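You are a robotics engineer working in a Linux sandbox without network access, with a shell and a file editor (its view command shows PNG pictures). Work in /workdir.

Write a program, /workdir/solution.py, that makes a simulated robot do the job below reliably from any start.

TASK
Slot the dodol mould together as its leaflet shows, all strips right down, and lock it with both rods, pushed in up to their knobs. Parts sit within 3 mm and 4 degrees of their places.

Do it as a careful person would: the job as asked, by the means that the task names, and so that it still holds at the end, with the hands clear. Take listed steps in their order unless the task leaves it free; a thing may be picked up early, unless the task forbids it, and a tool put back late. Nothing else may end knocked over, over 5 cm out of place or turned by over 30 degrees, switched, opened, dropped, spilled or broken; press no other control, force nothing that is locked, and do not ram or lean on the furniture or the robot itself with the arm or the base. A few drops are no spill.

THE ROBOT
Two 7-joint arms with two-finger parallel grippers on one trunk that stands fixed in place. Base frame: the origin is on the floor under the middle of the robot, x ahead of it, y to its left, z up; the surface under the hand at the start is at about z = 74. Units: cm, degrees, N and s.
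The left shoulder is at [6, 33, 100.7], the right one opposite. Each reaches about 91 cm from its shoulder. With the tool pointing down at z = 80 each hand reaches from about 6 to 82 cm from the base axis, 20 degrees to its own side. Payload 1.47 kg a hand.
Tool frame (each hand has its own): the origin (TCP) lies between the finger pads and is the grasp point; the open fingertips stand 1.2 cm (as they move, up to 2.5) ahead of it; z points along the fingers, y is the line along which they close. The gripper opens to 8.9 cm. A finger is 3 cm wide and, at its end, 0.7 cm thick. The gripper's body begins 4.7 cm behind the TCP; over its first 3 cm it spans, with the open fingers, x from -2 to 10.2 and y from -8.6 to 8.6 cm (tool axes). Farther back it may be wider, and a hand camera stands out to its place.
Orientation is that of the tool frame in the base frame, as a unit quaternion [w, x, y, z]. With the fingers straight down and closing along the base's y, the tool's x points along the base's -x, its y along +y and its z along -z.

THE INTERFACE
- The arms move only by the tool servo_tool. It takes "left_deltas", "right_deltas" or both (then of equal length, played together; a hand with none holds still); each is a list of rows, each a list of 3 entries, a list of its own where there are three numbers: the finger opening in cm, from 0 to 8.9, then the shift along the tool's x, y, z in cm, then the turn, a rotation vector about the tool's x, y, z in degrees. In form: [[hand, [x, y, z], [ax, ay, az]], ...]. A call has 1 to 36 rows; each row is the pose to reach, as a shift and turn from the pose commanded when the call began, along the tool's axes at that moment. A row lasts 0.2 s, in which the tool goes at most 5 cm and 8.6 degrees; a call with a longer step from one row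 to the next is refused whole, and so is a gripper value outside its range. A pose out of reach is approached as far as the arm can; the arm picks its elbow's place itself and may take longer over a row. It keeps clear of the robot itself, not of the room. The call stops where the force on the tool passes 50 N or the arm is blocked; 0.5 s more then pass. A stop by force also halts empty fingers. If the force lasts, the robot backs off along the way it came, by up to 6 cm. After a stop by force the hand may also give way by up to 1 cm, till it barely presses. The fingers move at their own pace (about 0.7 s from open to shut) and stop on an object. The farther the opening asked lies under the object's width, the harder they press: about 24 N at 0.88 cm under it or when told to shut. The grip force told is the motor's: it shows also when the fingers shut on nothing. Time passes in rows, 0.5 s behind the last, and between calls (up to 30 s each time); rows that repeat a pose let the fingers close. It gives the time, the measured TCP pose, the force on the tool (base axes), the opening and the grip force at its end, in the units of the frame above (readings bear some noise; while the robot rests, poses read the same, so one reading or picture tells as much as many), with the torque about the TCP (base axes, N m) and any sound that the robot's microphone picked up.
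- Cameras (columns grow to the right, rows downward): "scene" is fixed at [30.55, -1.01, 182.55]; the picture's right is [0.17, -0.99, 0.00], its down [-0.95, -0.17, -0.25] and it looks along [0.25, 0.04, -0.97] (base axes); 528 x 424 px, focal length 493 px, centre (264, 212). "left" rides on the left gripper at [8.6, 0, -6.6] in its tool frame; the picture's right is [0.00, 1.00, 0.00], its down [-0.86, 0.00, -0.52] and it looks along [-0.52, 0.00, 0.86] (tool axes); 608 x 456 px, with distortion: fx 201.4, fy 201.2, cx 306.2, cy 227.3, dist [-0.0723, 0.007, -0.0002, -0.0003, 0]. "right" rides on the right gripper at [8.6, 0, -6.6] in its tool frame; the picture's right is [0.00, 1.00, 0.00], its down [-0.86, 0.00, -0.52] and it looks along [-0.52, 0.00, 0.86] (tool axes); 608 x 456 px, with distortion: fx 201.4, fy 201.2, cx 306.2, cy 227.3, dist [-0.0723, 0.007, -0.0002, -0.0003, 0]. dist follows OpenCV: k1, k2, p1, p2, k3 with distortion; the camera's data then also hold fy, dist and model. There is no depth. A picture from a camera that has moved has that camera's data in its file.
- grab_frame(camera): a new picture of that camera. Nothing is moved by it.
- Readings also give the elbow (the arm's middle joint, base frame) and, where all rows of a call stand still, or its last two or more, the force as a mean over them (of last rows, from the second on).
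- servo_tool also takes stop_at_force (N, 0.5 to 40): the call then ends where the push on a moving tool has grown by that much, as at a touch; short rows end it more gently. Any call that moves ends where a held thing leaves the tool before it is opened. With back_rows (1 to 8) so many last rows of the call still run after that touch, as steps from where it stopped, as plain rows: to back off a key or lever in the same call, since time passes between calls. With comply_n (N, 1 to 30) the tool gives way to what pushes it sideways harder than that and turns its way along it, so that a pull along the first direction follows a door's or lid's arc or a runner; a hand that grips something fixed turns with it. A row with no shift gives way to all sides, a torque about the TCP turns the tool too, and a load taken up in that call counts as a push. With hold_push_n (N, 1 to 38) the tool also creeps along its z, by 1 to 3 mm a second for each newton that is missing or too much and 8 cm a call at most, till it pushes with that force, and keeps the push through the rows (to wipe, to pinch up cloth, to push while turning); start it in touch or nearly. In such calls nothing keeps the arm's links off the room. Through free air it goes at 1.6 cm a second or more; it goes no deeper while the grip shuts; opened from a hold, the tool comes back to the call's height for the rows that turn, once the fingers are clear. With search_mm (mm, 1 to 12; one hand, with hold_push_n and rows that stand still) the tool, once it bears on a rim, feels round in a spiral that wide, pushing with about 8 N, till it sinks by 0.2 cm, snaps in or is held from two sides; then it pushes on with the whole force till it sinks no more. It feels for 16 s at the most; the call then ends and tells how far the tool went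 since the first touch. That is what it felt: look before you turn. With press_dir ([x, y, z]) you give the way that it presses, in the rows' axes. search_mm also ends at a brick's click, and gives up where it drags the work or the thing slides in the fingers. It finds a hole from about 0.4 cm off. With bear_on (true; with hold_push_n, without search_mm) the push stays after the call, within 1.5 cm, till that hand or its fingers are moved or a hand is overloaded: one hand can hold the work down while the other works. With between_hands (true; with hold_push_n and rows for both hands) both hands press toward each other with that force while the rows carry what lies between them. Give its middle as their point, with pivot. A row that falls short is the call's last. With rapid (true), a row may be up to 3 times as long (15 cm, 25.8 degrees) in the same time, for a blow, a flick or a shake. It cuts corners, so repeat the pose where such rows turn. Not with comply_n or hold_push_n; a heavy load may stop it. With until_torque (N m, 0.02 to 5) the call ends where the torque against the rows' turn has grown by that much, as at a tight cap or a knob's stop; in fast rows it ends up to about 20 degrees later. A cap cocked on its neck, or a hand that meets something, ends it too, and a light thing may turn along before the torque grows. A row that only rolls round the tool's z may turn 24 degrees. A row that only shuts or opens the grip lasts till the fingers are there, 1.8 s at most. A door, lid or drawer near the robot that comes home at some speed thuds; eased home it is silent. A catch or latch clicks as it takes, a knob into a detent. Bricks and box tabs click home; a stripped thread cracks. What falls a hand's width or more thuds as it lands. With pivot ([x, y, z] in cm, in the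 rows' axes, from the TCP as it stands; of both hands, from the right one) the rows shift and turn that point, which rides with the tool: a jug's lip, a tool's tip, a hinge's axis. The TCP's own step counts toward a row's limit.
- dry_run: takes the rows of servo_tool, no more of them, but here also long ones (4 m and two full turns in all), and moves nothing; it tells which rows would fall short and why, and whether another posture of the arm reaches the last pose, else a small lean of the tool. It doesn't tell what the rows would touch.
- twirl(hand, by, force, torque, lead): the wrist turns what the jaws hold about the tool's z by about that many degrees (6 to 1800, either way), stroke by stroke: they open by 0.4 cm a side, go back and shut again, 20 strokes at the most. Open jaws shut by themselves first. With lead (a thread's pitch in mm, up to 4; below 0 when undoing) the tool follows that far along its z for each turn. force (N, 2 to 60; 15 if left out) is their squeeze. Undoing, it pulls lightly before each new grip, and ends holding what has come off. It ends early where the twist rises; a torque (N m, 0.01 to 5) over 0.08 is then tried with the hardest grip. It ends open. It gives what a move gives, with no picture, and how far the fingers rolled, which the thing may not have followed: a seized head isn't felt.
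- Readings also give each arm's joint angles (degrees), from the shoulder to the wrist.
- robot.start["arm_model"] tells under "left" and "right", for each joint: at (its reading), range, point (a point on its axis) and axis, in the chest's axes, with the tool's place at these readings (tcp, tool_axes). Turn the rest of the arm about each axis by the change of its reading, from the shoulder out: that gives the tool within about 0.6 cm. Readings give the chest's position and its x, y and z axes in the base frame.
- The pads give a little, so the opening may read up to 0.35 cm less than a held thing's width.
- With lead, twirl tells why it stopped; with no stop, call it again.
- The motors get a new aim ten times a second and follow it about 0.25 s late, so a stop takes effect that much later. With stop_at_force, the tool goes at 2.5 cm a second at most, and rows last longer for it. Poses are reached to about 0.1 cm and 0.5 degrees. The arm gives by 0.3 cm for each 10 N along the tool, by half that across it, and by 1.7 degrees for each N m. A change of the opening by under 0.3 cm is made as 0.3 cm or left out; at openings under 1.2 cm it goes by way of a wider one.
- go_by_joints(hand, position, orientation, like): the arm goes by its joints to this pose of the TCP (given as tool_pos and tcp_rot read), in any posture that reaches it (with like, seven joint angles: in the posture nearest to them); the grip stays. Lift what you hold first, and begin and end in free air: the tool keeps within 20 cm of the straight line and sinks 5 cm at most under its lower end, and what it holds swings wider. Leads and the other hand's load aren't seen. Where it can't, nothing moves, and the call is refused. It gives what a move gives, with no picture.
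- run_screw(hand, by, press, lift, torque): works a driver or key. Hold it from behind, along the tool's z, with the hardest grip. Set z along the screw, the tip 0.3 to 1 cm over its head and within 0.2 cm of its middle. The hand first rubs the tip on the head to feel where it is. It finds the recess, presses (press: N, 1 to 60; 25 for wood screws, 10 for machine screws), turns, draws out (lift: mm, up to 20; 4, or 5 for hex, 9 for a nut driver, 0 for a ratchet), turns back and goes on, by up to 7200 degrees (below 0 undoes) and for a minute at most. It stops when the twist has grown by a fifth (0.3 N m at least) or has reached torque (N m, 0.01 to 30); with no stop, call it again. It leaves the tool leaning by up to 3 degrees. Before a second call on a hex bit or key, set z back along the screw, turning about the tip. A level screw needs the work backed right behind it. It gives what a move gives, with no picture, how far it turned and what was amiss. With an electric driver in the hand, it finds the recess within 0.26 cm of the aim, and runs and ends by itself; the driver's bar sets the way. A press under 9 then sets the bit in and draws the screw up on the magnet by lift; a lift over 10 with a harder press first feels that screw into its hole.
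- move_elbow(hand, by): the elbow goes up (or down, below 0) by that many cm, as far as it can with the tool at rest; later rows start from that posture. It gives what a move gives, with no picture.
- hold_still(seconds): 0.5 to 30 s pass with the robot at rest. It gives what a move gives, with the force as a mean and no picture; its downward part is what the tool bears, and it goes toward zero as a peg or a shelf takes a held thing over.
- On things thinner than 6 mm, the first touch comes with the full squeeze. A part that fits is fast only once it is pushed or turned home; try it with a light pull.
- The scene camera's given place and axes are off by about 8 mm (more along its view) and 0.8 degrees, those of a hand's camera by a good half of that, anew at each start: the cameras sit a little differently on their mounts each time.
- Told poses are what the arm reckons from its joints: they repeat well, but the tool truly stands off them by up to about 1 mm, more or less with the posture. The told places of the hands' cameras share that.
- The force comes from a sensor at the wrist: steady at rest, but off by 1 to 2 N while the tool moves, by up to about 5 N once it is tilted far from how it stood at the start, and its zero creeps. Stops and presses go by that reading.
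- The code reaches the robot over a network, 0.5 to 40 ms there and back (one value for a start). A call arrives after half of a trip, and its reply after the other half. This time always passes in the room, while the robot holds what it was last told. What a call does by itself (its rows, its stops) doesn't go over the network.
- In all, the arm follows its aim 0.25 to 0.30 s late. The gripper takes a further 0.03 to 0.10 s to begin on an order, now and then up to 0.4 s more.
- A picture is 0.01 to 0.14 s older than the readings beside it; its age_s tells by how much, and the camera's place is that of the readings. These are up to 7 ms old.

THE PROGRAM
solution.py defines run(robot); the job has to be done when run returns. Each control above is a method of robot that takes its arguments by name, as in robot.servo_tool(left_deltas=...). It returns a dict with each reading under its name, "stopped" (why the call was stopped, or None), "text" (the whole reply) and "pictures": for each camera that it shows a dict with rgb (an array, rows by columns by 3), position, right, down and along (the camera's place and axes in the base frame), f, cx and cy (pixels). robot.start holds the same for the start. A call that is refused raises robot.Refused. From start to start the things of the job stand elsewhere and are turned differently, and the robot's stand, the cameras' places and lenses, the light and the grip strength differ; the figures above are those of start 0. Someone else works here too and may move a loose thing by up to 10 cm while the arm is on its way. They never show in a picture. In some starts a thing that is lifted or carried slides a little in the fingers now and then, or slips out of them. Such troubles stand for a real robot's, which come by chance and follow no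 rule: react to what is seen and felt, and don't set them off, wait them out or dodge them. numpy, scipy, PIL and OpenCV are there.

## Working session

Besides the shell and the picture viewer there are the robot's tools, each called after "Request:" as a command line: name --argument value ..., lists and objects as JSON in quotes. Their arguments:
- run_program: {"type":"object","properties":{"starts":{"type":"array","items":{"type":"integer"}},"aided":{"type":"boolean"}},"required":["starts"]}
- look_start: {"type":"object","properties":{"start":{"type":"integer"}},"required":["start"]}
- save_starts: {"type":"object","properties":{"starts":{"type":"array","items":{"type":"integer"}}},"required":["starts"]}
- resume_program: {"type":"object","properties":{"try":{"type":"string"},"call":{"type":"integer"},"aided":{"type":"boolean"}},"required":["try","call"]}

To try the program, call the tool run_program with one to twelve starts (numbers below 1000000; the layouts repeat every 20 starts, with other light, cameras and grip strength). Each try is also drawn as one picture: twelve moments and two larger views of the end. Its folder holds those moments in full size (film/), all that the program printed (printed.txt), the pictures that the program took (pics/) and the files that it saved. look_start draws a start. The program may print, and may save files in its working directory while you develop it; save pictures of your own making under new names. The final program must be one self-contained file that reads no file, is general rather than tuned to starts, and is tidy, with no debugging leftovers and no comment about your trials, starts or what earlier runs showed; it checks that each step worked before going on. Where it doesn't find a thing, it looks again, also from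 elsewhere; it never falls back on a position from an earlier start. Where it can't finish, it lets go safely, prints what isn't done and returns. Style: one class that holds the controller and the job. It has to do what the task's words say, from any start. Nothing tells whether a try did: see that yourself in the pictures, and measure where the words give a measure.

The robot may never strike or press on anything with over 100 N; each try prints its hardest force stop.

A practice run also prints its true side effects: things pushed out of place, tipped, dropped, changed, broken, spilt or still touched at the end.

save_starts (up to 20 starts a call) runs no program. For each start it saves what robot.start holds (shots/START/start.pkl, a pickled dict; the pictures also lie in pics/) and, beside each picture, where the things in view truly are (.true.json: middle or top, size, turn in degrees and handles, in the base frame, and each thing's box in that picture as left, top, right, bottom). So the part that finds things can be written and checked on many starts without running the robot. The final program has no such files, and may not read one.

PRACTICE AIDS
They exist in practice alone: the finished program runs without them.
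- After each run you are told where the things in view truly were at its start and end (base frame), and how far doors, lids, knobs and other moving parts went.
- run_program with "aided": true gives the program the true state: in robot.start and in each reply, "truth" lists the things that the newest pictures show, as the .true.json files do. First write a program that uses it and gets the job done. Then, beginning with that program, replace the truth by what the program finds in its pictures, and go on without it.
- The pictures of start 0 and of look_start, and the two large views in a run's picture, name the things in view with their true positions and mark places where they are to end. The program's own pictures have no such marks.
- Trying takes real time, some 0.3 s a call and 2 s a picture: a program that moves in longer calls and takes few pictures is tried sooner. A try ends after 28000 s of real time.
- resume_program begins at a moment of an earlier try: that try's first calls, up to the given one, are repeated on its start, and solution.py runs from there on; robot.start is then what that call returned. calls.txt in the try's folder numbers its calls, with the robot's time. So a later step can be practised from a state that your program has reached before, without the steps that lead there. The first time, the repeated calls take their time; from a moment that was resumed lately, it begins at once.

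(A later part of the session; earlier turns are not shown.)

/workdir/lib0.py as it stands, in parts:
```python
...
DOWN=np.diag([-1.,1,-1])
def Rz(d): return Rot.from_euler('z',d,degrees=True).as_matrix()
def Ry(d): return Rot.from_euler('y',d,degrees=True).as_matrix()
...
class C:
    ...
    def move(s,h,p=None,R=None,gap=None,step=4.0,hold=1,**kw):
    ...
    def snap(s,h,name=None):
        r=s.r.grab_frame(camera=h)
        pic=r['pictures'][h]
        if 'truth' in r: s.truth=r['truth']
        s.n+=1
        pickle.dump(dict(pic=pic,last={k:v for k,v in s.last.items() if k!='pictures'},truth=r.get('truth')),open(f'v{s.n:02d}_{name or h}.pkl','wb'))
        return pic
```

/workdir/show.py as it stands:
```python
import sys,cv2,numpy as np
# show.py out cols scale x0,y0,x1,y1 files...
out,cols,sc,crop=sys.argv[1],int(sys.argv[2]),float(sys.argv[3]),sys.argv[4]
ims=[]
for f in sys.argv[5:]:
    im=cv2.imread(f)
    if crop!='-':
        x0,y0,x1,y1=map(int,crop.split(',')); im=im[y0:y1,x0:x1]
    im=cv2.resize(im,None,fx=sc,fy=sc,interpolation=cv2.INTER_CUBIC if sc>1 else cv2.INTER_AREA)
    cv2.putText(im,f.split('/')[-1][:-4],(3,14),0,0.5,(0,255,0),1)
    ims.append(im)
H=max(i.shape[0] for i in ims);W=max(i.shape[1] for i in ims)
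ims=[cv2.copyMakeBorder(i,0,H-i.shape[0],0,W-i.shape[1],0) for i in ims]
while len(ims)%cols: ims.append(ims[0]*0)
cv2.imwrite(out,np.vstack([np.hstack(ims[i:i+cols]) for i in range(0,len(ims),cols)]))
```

View /workdir/tmp/a.png

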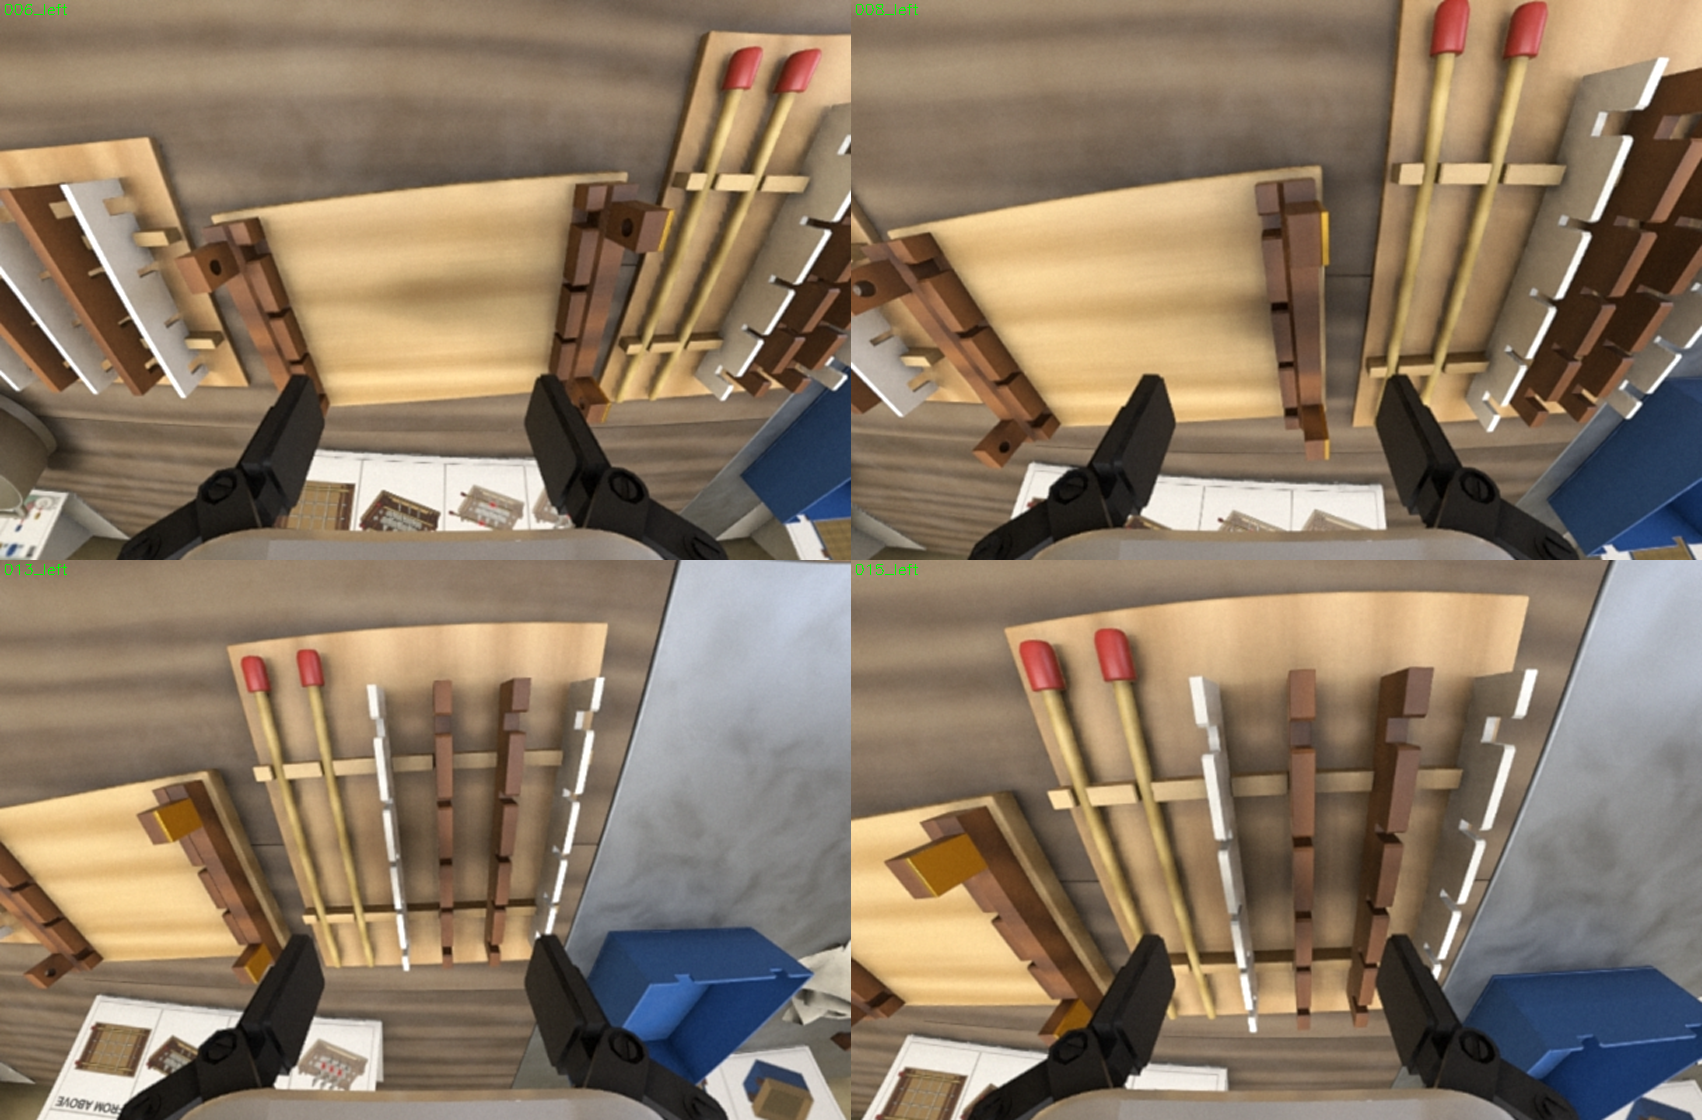

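```bash
cd /workdir; P=runs/003_start5/pics; python3 - <<'E'
import cv2
im=cv2.imread('/workdir/runs/003_start5/pics/019_left.png')
im=cv2.rotate(im,cv2.ROTATE_180)
cv2.imwrite('/workdir/tmp/b.png',cv2.resize(im[60:420],None,fx=2.5,fy=2.5,interpolation=cv2.INTER_CUBIC))
ims=[]
import json,numpy as np,pickle
for i in range(20):
    d=pickle.load(open(f'/workdir/shots/{i}/start.pkl','rb'))
    t=[t for t in json.load(open(f'/workdir/shots/{i}/pics/000_left.true.json'))['things'] if t['name']=='mould base']
    if not t: t=[t for t in json.load(open(f'/workdir/shots/{i}/pics/000_right.true.json'))['things'] if t['name']=='mould base']
    b=t[0]['centre']
    row=[]
    p=d['pictures']['left' if i!=17 else 'right']
    X,Y=np.meshgrid(b[1]+np.linspace(18,-18,288),b[0]+np.linspace(13,-13,208))
    P=np.stack([Y,X,X*0+79],-1)-p['position']
    x=P@p['right']/(P@p['along']);y=P@p['down']/(P@p['along']);r=x*x+y*y;k=1+p['dist'][0]*r+p['dist'][1]*r*r
    o=cv2.remap(p['rgb'][...,::-1].copy(),(x*k*p['f']+p['cx']).astype('f4'),(y*k*p['fy']+p['cy']).astype('f4'),cv2.INTER_CUBIC)
    cv2.putText(o,str(i),(3,14),0,0.5,(0,255,0),1); ims.append(o)
cv2.imwrite('/workdir/tmp/c.png',np.vstack([np.hstack(ims[i:i+5]) for i in range(0,20,5)]))
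E
```

```text
(no output)
```

View /workdir/tmp/b.png

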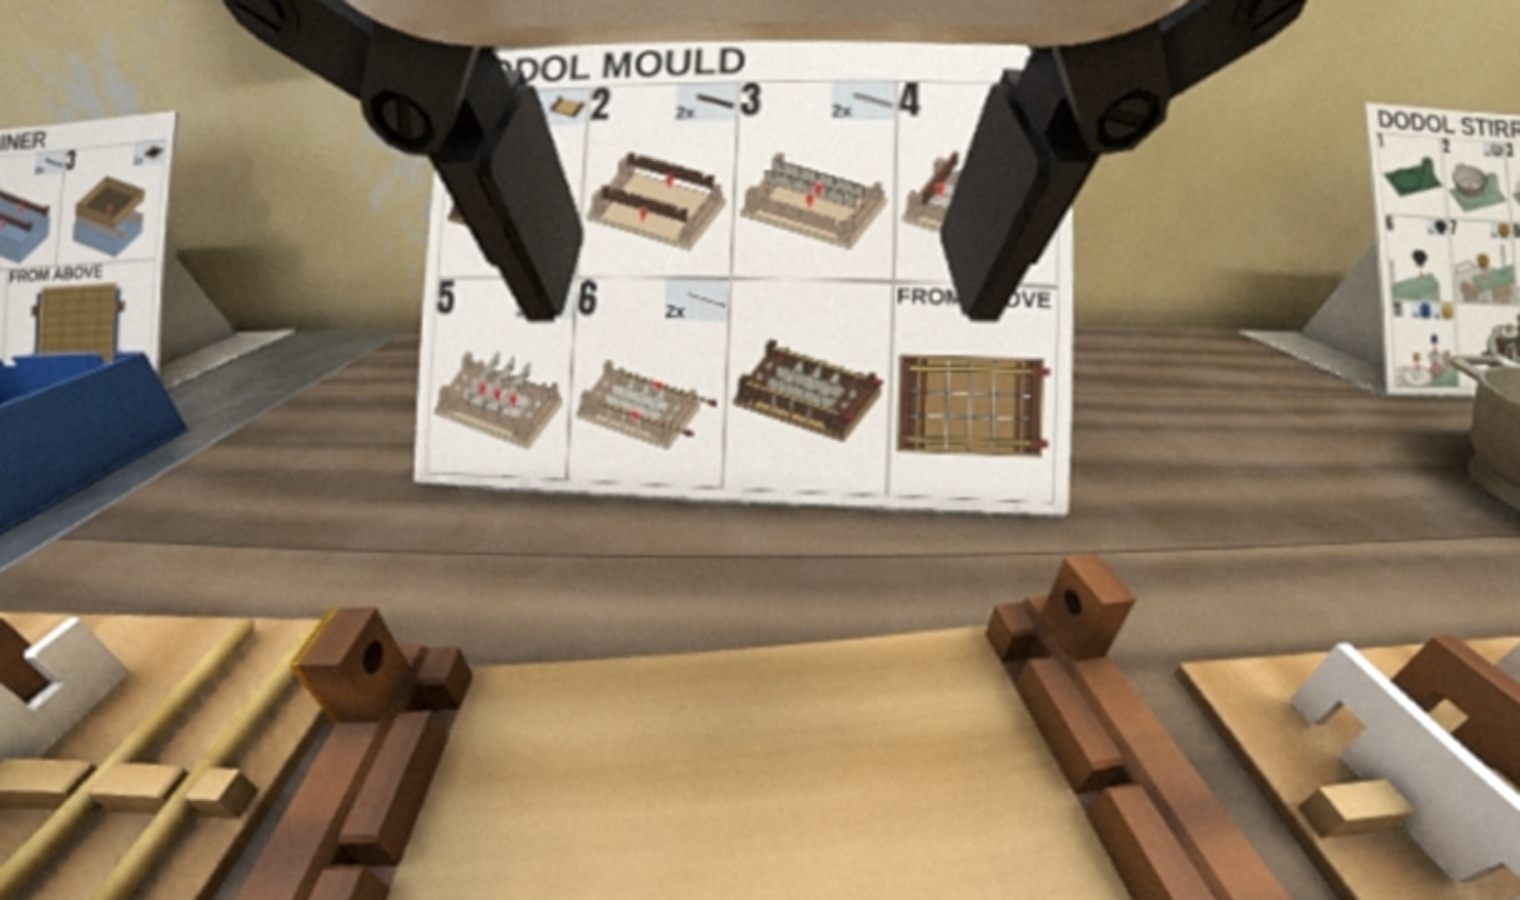

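View /workdir/tmp/c.png

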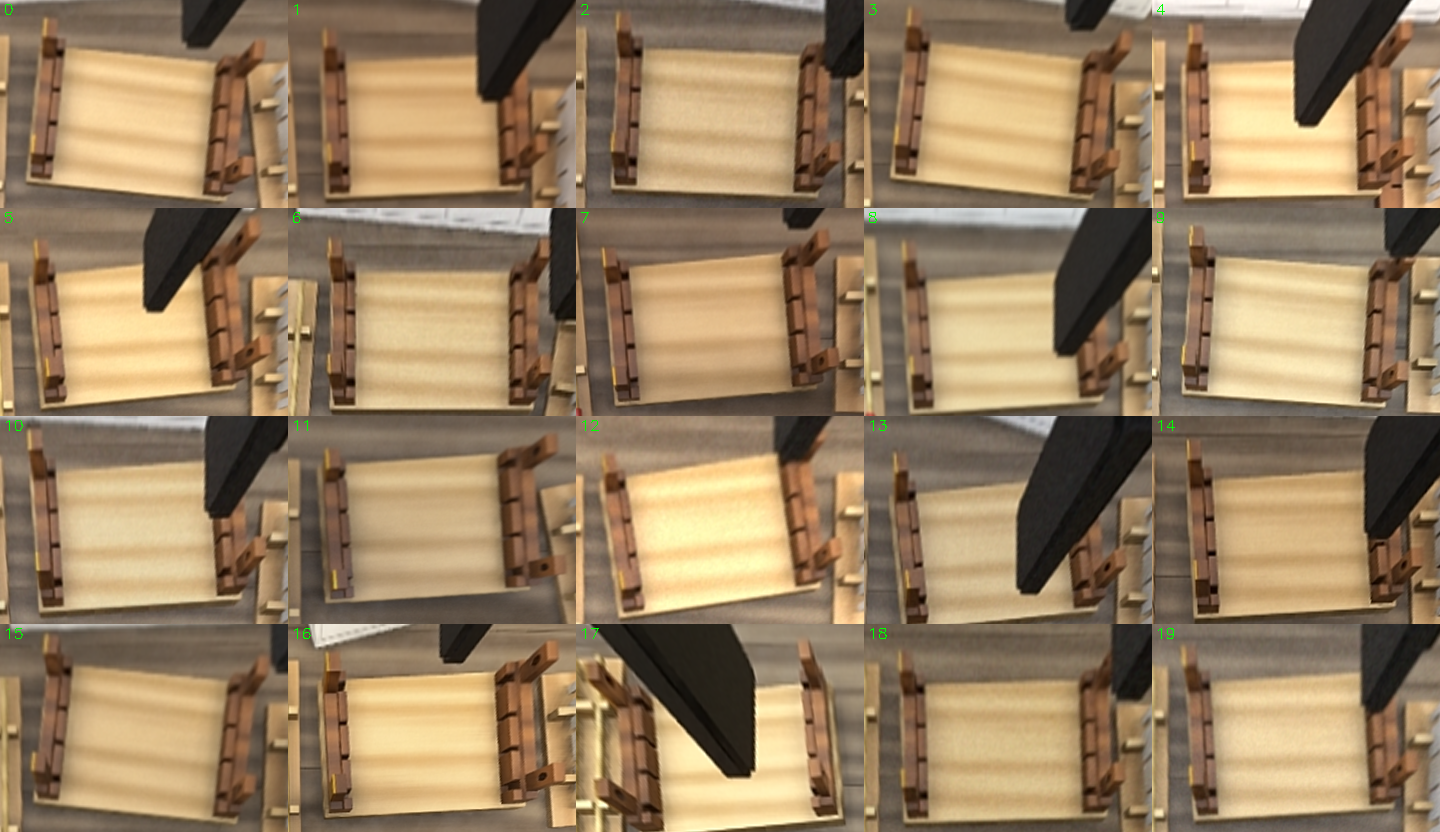

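```bash
cd /workdir; cat > body.py <<'E'
def run(robot):
    c=C(robot)
    def cam(h,pos,yaw,pitch,name=None):
        # camera at pos; tool yawed and pitched
        R=Rz(yaw)@Ry(-pitch)@DOWN
        p=np.array(pos,float)-R@np.array([8.6,0,-6.6])
        c.move(h,p,R); c.snap(h,name)
    c.move('right',[40,-35,105],DOWN)
    c.move('left',[52,7.7,95],DOWN); c.snap('left','base')
    c.move('left',[52,7.7,87],DOWN); c.snap('left','base')
    c.move('left',[52,17,84],DOWN); c.snap('left','base')
    c.move('left',[52,-2,84],DOWN); c.snap('left','base')
    c.move('left',[52,7.7,88],Rz(90)@DOWN); c.snap('left','base')
    c.move('left',[52,17,84],Rz(90)@DOWN); c.snap('left','base')
    c.move('left',[52,22,84],Rz(90)@DOWN); c.snap('left','base')
    c.move('left',[52,4,84],Rz(90)@DOWN); c.snap('left','base')
    c.move('left',[46,-4,84],Rz(90)@DOWN); c.snap('left','base')
    c.move('left',[52,7.7,90],Rz(90)@DOWN)
    cam('left',[52,8,83],90,45,'base')
    cam('left',[47,12,82],90,50,'base')
    c.move('left',[52,20,92],Rz(90)@DOWN)
    c.move('left',[52,33,83],Rz(90)@DOWN); c.snap('left','long')
    c.move('left',[52,40,83],Rz(90)@DOWN); c.snap('left','long')
    c.move('left',[52,50,84],Rz(90)@DOWN); c.snap('left','long')
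    cam('left',[52,27,83],90,45,'long')
    cam('left',[62,25,81],90,40,'long')
    c.move('left',[50,38,92],Rz(45)@DOWN); c.snap('left','long')
    c.move('left',[50,38,88],DOWN); c.snap('left','long')
    c.move('left',[52,39,83],DOWN); c.snap('left','long')
    c.move('left',[66,32,82],DOWN); c.snap('left','long')
    c.move('left',[44,32,82],DOWN); c.snap('left','long')
    for g in (6,3.4,1.0,0.5,0):
        c.move('left',[44,32,90],DOWN,gap=g,hold=4); c.snap('left','gap')
    c.move('left',[40,45,105],DOWN,gap=8.9)
    c.move('right',[52,-23,90],DOWN); c.snap('right','short')
    c.move('right',[52,-20,83],DOWN); c.snap('right','short')
    c.move('right',[52,-20,90],Rz(-90)@DOWN); c.snap('right','short')
    c.move('right',[52,-14,84],Rz(-90)@DOWN); c.snap('right','short')
    c.move('right',[52,-20,83],Rz(-90)@DOWN); c.snap('right','short')
    cam('right',[52,-4,85],-90,30,'short')
    c.move('right',[52,7,90],Rz(-90)@DOWN); c.snap('right','base')
    cam('right',[52,8,83],-90,45,'base')
    c.move('right',[52,0,90],Rz(-90)@DOWN)
    c.move('right',[52,-30,90],Rz(-180)@DOWN); c.snap('right','short')
    c.move('right',[52,-30,85],Rz(-270)@DOWN); c.snap('right','short')
    c.move('right',[47,-12,84],Rz(-270)@DOWN); c.snap('right','base')
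    cam('right',[46,-14,84],-270,35,'base')
    c.move('right',[47,-14,95],Rz(-270)@DOWN)
    # fingertip heights
    for g in (8.9,5,3.4,1.0,0):
        c.move('right',[38,-45,78.5],Rz(-270)@DOWN,gap=g,hold=4)
        r=c.move('right',[38,-45,74.5],Rz(-270)@DOWN,step=0.15,stop_at_force=3)
        print('TOUCH',g,r['right_tool_pos'],r['right_wrist_force'],r['stopped'])
    c.move('right',[38,-45,90],Rz(-270)@DOWN)
E
cat lib0.py body.py > solution.py
```

```text
(no output)
```

Request:
run_program --starts '[7]' --aided true

```text
start 7: the program ran to its end; ended at 112 s after 93 calls; force stops 0; side effects: none; picture: runs/004_start7/film.png
truly, at the start (base frame, cm): mould base middle [52.3, 7.7, 77.5], turned -86.0 degrees; long divider middle [51.9, 48.1, 76.9], turned 4.0 degrees; long mould wall middle [52.2, 43.6, 76.9], turned 4.0 degrees; long mould wall middle [52.5, 39.2, 76.9], turned 4.0 degrees; long divider middle [52.8, 35.2, 76.9], turned 4.0 degrees; short divider middle [51.8, -13.7, 76.9], turned -1.0 degrees; short mould wall middle [51.7, -18.3, 76.9], turned -1.0 degrees; short divider middle [51.6, -22.9, 76.9], turned -1.0 degrees; short mould wall middle [51.6, -27.5, 76.9], turned -1.0 degrees; short divider middle [51.5, -32.1, 76.9], turned -1.0 degrees; locking rod middle [53.2, 30.9, 75.6], turned -176.0 degrees; locking rod middle [53.5, 27.2, 75.6], turned -176.0 degrees; mould strip board middle [51.6, -22.9, 75.1], turned -91.0 degrees; mould rod board middle [52.6, 37.7, 75.1], turned -86.0 degrees
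truly, at the end (base frame, cm): mould base middle [52.3, 7.7, 77.5], turned -86.0 degrees; long divider middle [51.9, 48.1, 76.9], turned 4.0 degrees; long mould wall middle [52.2, 43.6, 76.9], turned 4.0 degrees; long mould wall middle [52.5, 39.2, 76.9], turned 4.0 degrees; long divider middle [52.8, 35.2, 76.9], turned 4.0 degrees; short divider middle [51.8, -13.7, 76.9], turned -1.0 degrees; short mould wall middle [51.7, -18.3, 76.9], turned -1.0 degrees; short divider middle [51.6, -22.9, 76.9], turned -1.0 degrees; short mould wall middle [51.6, -27.5, 76.9], turned -1.0 degrees; short divider middle [51.5, -32.1, 76.9], turned -1.0 degrees; locking rod middle [53.2, 30.9, 75.6], turned -176.0 degrees; locking rod middle [53.5, 27.2, 75.6], turned -176.0 degrees; mould strip board middle [51.6, -22.9, 75.1], turned -91.0 degrees; mould rod board middle [52.6, 37.7, 75.1], turned -86.0 degrees; stirrer pan middle [73.0, -51.5, 77.6], turned -90.0 degrees
along as the tool got F [-0.1, 0.2, 0.7] gap 5.02 J [66.5, -68.8, -92.7, 148.1, -80.6, 70.7, 122.6]
TOUCH 5 [38.04, -45.01, 76.27] [-0.1, 0.2, 0.7] stopped in row 17 (right hand): the force on the tool changed by as much as was asked; the commanded pose now lies on the row's line, as far along as the tool got
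move right [ 38.  -45.   78.5] err [-0.08  0.05  0.03] [ 0.    0.   -0.08] None F [0.1, -0.1, -0.1] gap 3.38 J [64.7, -67.9, -88.1, 148.4, -76.5, 72.3, 121.5]
move right [ 38.  -45.   74.5] err [0.01 0.02 1.99] [0.   0.   0.16] stopped in row 16 (right hand): the force on the tool changed by as much as was asked; the commanded pose now lies on the row's line, as far along as the tool got F [0.3, 0.2, 0.0] gap 3.38 J [66.4, -68.6, -92.3, 148.2, -80.2, 70.7, 122.3]
TOUCH 3.4 [38.01, -44.98, 76.49] [0.3, 0.2, 0.0] stopped in row 16 (right hand): the force on the tool changed by as much as was asked; the commanded pose now lies on the row's line, as far along as the tool got
move right [ 38.  -45.   78.5] err [-0.1   0.01 -0.04] [0.   0.   0.16] None F [0.0, 0.2, 0.1] gap 0.99 J [64.7, -67.2, -88.3, 148.4, -76.2, 71.6, 121.1]
move right [ 38.  -45.   74.5] err [ 0.01 -0.03  2.  ] [0.   0.   0.16] stopped in row 15 (right hand): the force on the tool changed by as much as was asked; the commanded pose now lies on the row's line, as far along as the tool got F [-0.2, -0.1, 0.0] gap 0.99 J [66.3, -67.0, -92.5, 148.2, -79.4, 69.3, 121.9]
TOUCH 1.0 [38.01, -45.03, 76.5] [-0.2, -0.1, 0.0] stopped in row 15 (right hand): the force on the tool changed by as much as was asked; the commanded pose now lies on the row's line, as far along as the tool got
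move right [ 38.  -45.   78.5] err [-0.02  0.01 -0.01] [ 0.    0.   -0.32] None F [0.1, 0.0, 0.2] gap 0.0 J [64.8, -66.2, -88.4, 148.3, -75.6, 70.7, 121.3]
move right [ 38.  -45.   74.5] err [0.03 0.02 1.95] [ 0.    0.   -0.32] stopped in row 16 (right hand): the force on the tool changed by as much as was asked; the commanded pose now lies on the row's line, as far along as the tool got F [-0.1, -0.1, 0.5] gap 0.0 J [66.5, -66.0, -92.8, 148.2, -79.0, 68.4, 122.4]
TOUCH 0 [38.03, -44.98, 76.45] [-0.1, -0.1, 0.5] stopped in row 16 (right hand): the force on the tool changed by as much as was asked; the commanded pose now lies on the row's line, as far along as the tool got
move right [ 38 -45  90] err [-0.02  0.01 -0.02] [0.   0.   0.16] None F [0.1, 0.0, 0.0] gap 0.0 J [60.0, -65.1, -67.2, 143.2, -57.5, 82.7, 116.0]
```

```bash
cd /workdir; grep TOUCH runs/004_start7/printed.txt | cut -c1-60; grep ^move runs/004_start7/printed.txt | sed 's/F \[.*gap/gap/' | cut -c1-170 | awk 'NR%3==0' | head -16; cat > pk.py <<'E'
import pickle,glob,cv2,sys
def load(run):
    return {int(f.split('/v')[-1][:2]):pickle.load(open(f,'rb')) for f in sorted(glob.glob(f'/workdir/runs/{run}*/v*.pkl'))}
if __name__=='__main__':
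    for k,v in load(sys.argv[1]).items(): cv2.imwrite(f'/workdir/tmp/v{k:02d}.png',v['pic']['rgb'][...,::-1])
E
python3 pk.py 004; cd tmp; python3 ../show.py a.png 2 1.4 0,0,608,380 v06.png v07.png v10.png v11.png v15.png v32.png
```

```text
TOUCH 8.9 [38.01, -45.03, 75.22] [0.0, -0.4, 0.2] stopped in
TOUCH 5 [38.04, -45.01, 76.27] [-0.1, 0.2, 0.7] stopped in r
TOUCH 3.4 [38.01, -44.98, 76.49] [0.3, 0.2, 0.0] stopped in 
TOUCH 1.0 [38.01, -45.03, 76.5] [-0.2, -0.1, 0.0] stopped in
TOUCH 0 [38.03, -44.98, 76.45] [-0.1, -0.1, 0.5] stopped in 
move left [52.   7.7 87. ] err [-0.04  0.09  0.07] [0.11 0.   0.23] None gap 8.89 J [39.4, 16.8, -11.5, 112.5, 4.2, 51.2, -154.0]
move left [52.   7.7 88. ] err [-0.02  0.01  0.08] [-0.08 -0.08  0.16] None gap 8.89 J [54.4, 17.5, -27.6, 111.8, 10.1, 52.9, -68.1]
move left [52  4 84] err [-0.05 -0.04  0.  ] [ 0.41  0.08 -0.32] None gap 8.89 J [54.5, 24.7, -24.5, 108.7, 12.8, 49.6, -66.6]
move left [52.   18.75 84.41] err [ 0.06 -0.06  0.11] [ 0.15 -0.41  0.36] None gap 8.89 J [64.1, 34.9, -35.9, 104.1, -19.8, 71.8, -50.0]
move left [52 33 83] err [-0.04 -0.04 -0.09] [-0.16 -0.32  0.16] None gap 8.89 J [43.6, 13.7, -44.0, 129.5, 14.7, 41.1, -100.6]
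move left [52.   37.75 84.41] err [ 0.02 -0.04  0.07] [ 0.08  0.06 -0.15] None gap 8.89 J [72.4, 35.5, -64.8, 126.0, -17.1, 47.4, -67.5]
move left [50 38 88] err [ 0.06  0.02 -0.04] [0.46 0.23 0.  ] None gap 8.89 J [92.0, -50.8, -85.8, 125.8, -55.0, 71.5, -146.7]
move left [44 32 82] err [-0.09  0.01 -0.09] [-0.11  0.    0.  ] None gap 8.89 J [90.3, -51.1, -87.1, 141.5, -61.4, 62.1, -134.4]
move left [44 32 90] err [ 0.    0.   -0.02] [-0.11  0.    0.  ] None gap 0.99 J [84.2, -51.0, -72.4, 137.3, -50.9, 72.3, -138.5]
move left [ 40  45 105] err [-0.09  0.05  0.03] [-0.23 -0.34 -0.11] None gap 8.89 J [66.2, -58.7, -52.9, 122.1, -43.6, 98.8, -157.0]
move right [ 52 -20  90] err [ 0.02 -0.04  0.03] [-0.08 -0.24 -0.  ] None gap 8.89 J [139.6, -10.9, -121.7, 121.3, -11.7, 53.4, -65.6]
move right [ 52.   -14.75  83.58] err [-0.05  0.07  0.06] [-0.33 -0.18 -0.04] None gap 8.89 J [170.9, -37.3, -129.1, 103.2, -51.1, 82.4, -27.9]
move right [52  0 90] err [ 0.15 -0.06  0.03] [-0.24 -0.24  0.16] None gap 8.89 J [158.9, -70.0, -86.6, 94.1, -70.0, 92.0, -16.3]
move right [ 47 -12  84] err [ 0.01 -0.04 -0.05] [ 0.   -0.32 -0.  ] None gap 8.89 J [131.1, -52.4, -93.8, 124.5, -59.5, 67.0, 157.9]
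move right [ 38.  -45.   78.5] err [-0.04 -0.02  0.05] [-0.08  0.08 -0.08] None gap 8.89 J [64.8, -68.8, -88.0, 148.3, -76.9, 73.1, 121.6]
move right [ 38.  -45.   74.5] err [ 0.04 -0.01  1.77] [ 0.    0.   -0.08] stopped in row 17 (right hand): the force on the tool changed by as much as was asked; the comm
```

View /workdir/tmp/a.png

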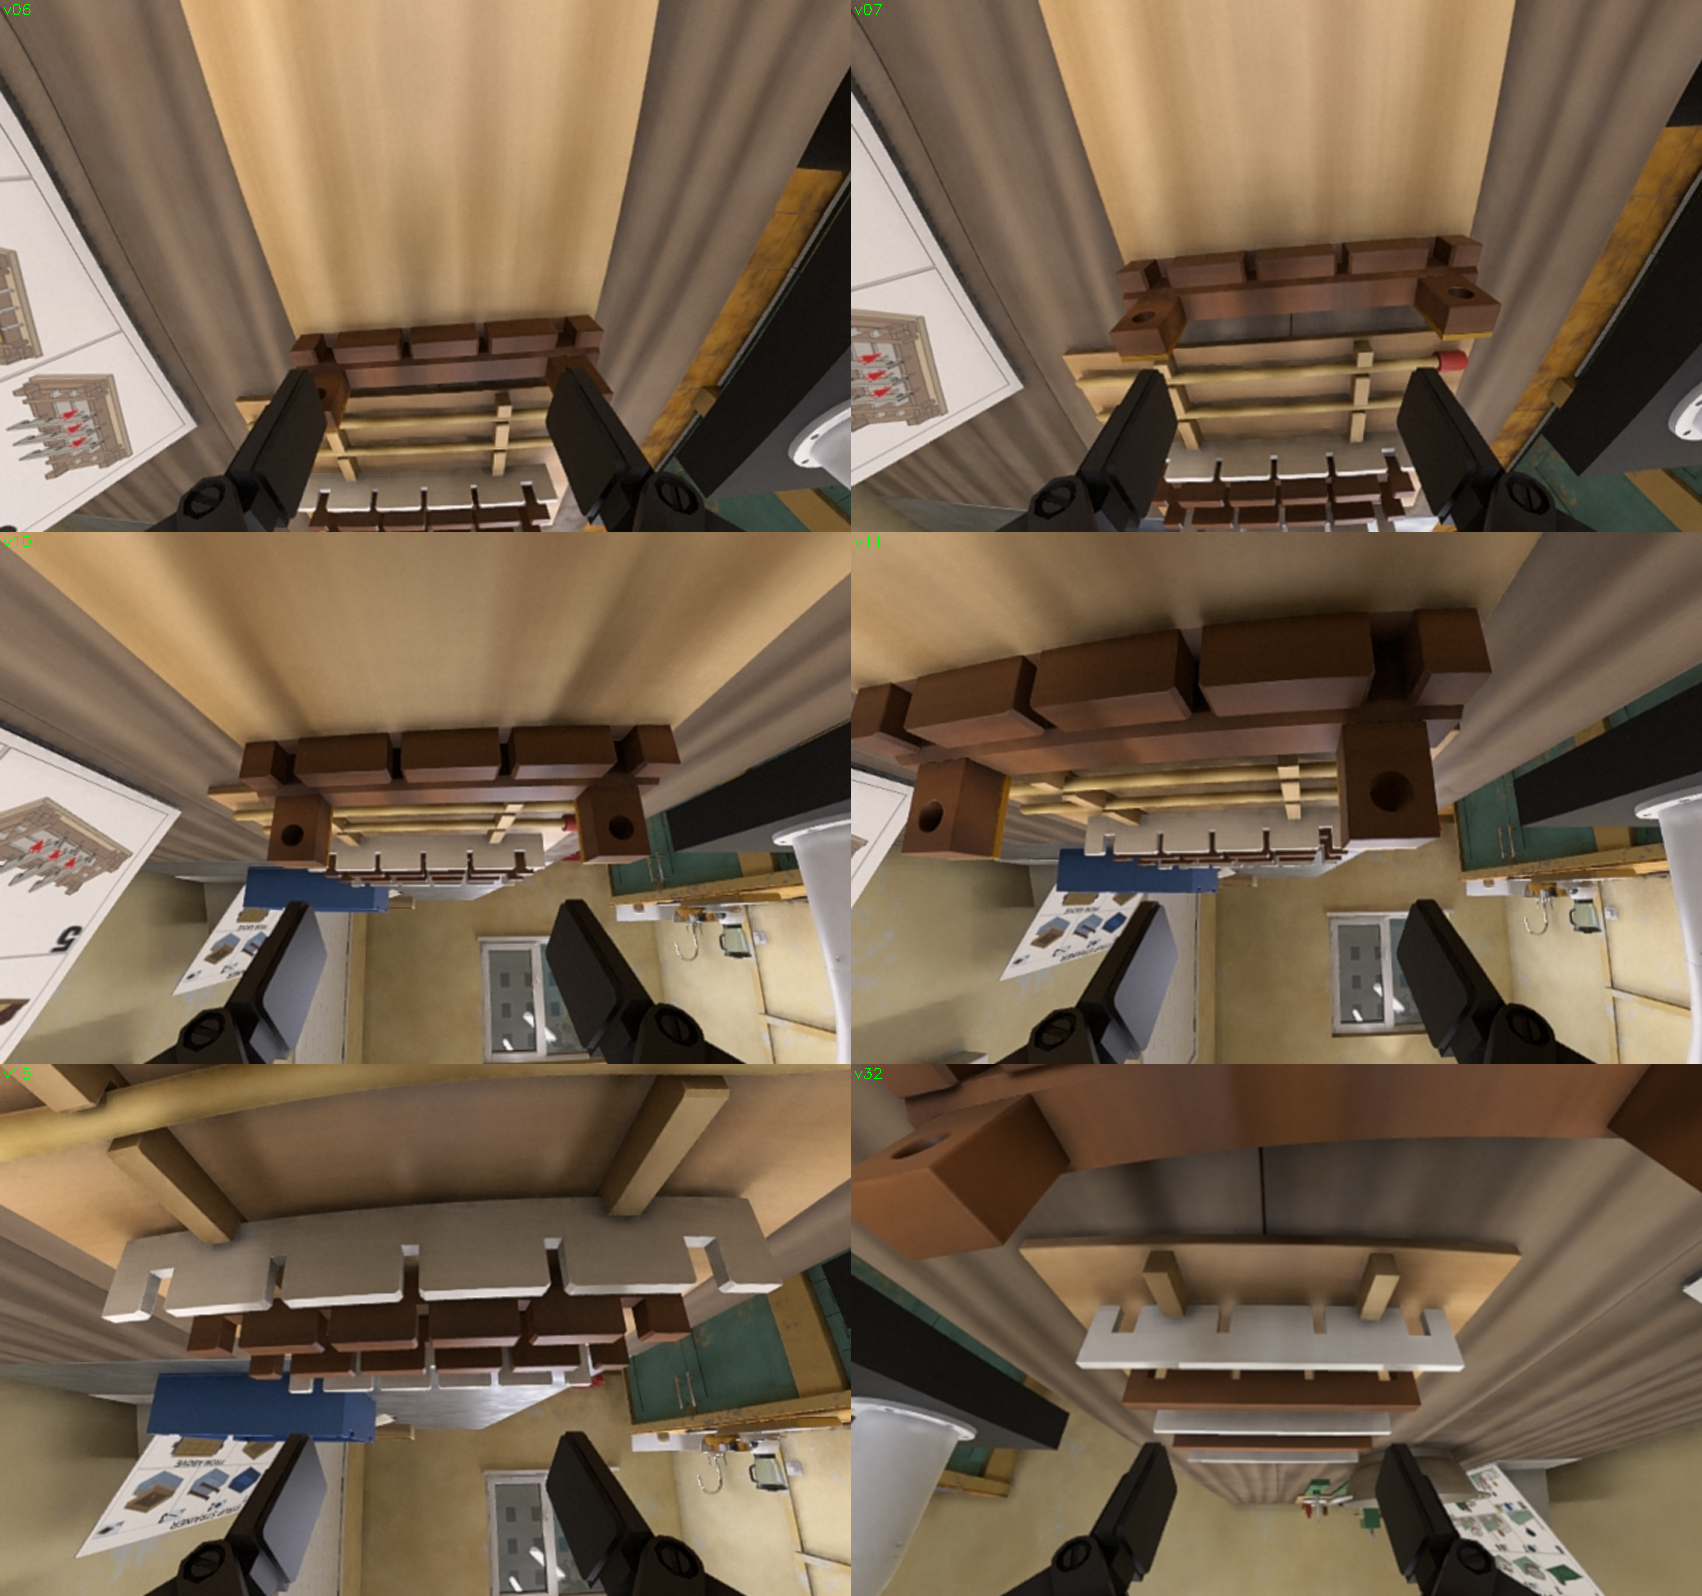

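```bash
cd /workdir; cat > rect.py <<'E'
import numpy as np,cv2
from pk import load
def proj(p,P):
    Q=P-p['position']; z=Q@p['along']
    x=Q@p['right']/z;y=Q@p['down']/z;r=x*x+y*y;k=1+p['dist'][0]*r+p['dist'][1]*r*r
    return x*k*p['f']+p['cx'],y*k*p['fy']+p['cy']
def rect(p,O,ea,eb,ar,br,s=40):
    a=np.arange(ar[0]*s,ar[1]*s)/s;b=np.arange(br[1]*s,br[0]*s,-1)/s
    A,B=np.meshgrid(a,b);P=np.array(O)+A[...,None]*ea+B[...,None]*eb
    x,y=proj(p,P)
    o=cv2.remap(p['rgb'][...,::-1].copy(),x.astype('f4'),y.astype('f4'),cv2.INTER_CUBIC)
    o=(255*(o/255.)**0.7).astype('u1')
    for k in range(int(np.ceil(ar[0])),int(ar[1])+1):
        X=int((k-ar[0])*s); o[:8,X:X+1]=(0,255,0); o[::8,X:X+1]=(0,255,0); cv2.putText(o,str(k),(X+2,18),0,0.4,(0,255,0),1)
    for k in range(int(np.ceil(br[0])),int(br[1])+1):
        Y=int((br[1]-k)*s); o[Y:Y+1,::8]=(0,255,0); cv2.putText(o,str(k),(2,Y-2),0,0.4,(0,255,255),1)
    return o
E
python3 - <<'E'
from rect import *
V=load('004')
a=np.radians(4); ex=np.array([np.cos(a),np.sin(a),0]); ey=np.array([-np.sin(a),np.cos(a),0]); ez=np.array([0,0,1.])
B=np.array([52.3,7.7,74])
o=[rect(V[10]['pic'],B+ey*10.2,ex,ez,(-13,13),(0,8),50),
   rect(V[7]['pic'],B+ez*2.7,ex,ey,(-13,13),(8,15),50),
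   rect(V[15]['pic'],np.array([52.8,35.2,75.2])-ey*.25,ex,ez,(-13,13),(-1,4.5),50)]
a=np.radians(-1); ex=np.array([np.cos(a),np.sin(a),0]); ey=np.array([-np.sin(a),np.cos(a),0])
o.append(rect(V[32]['pic'],np.array([51.8,-13.7,75.2])+ey*.25,ex,ez,(-13,13),(-1,4.5),50))
cv2.imwrite('tmp/a.png',np.vstack(o))
E
cd tmp;python3 ../show.py b.png 2 1.3 0,0,608,400 v20.png v21.png v16.png v38.png
```

```text
(no output)
```

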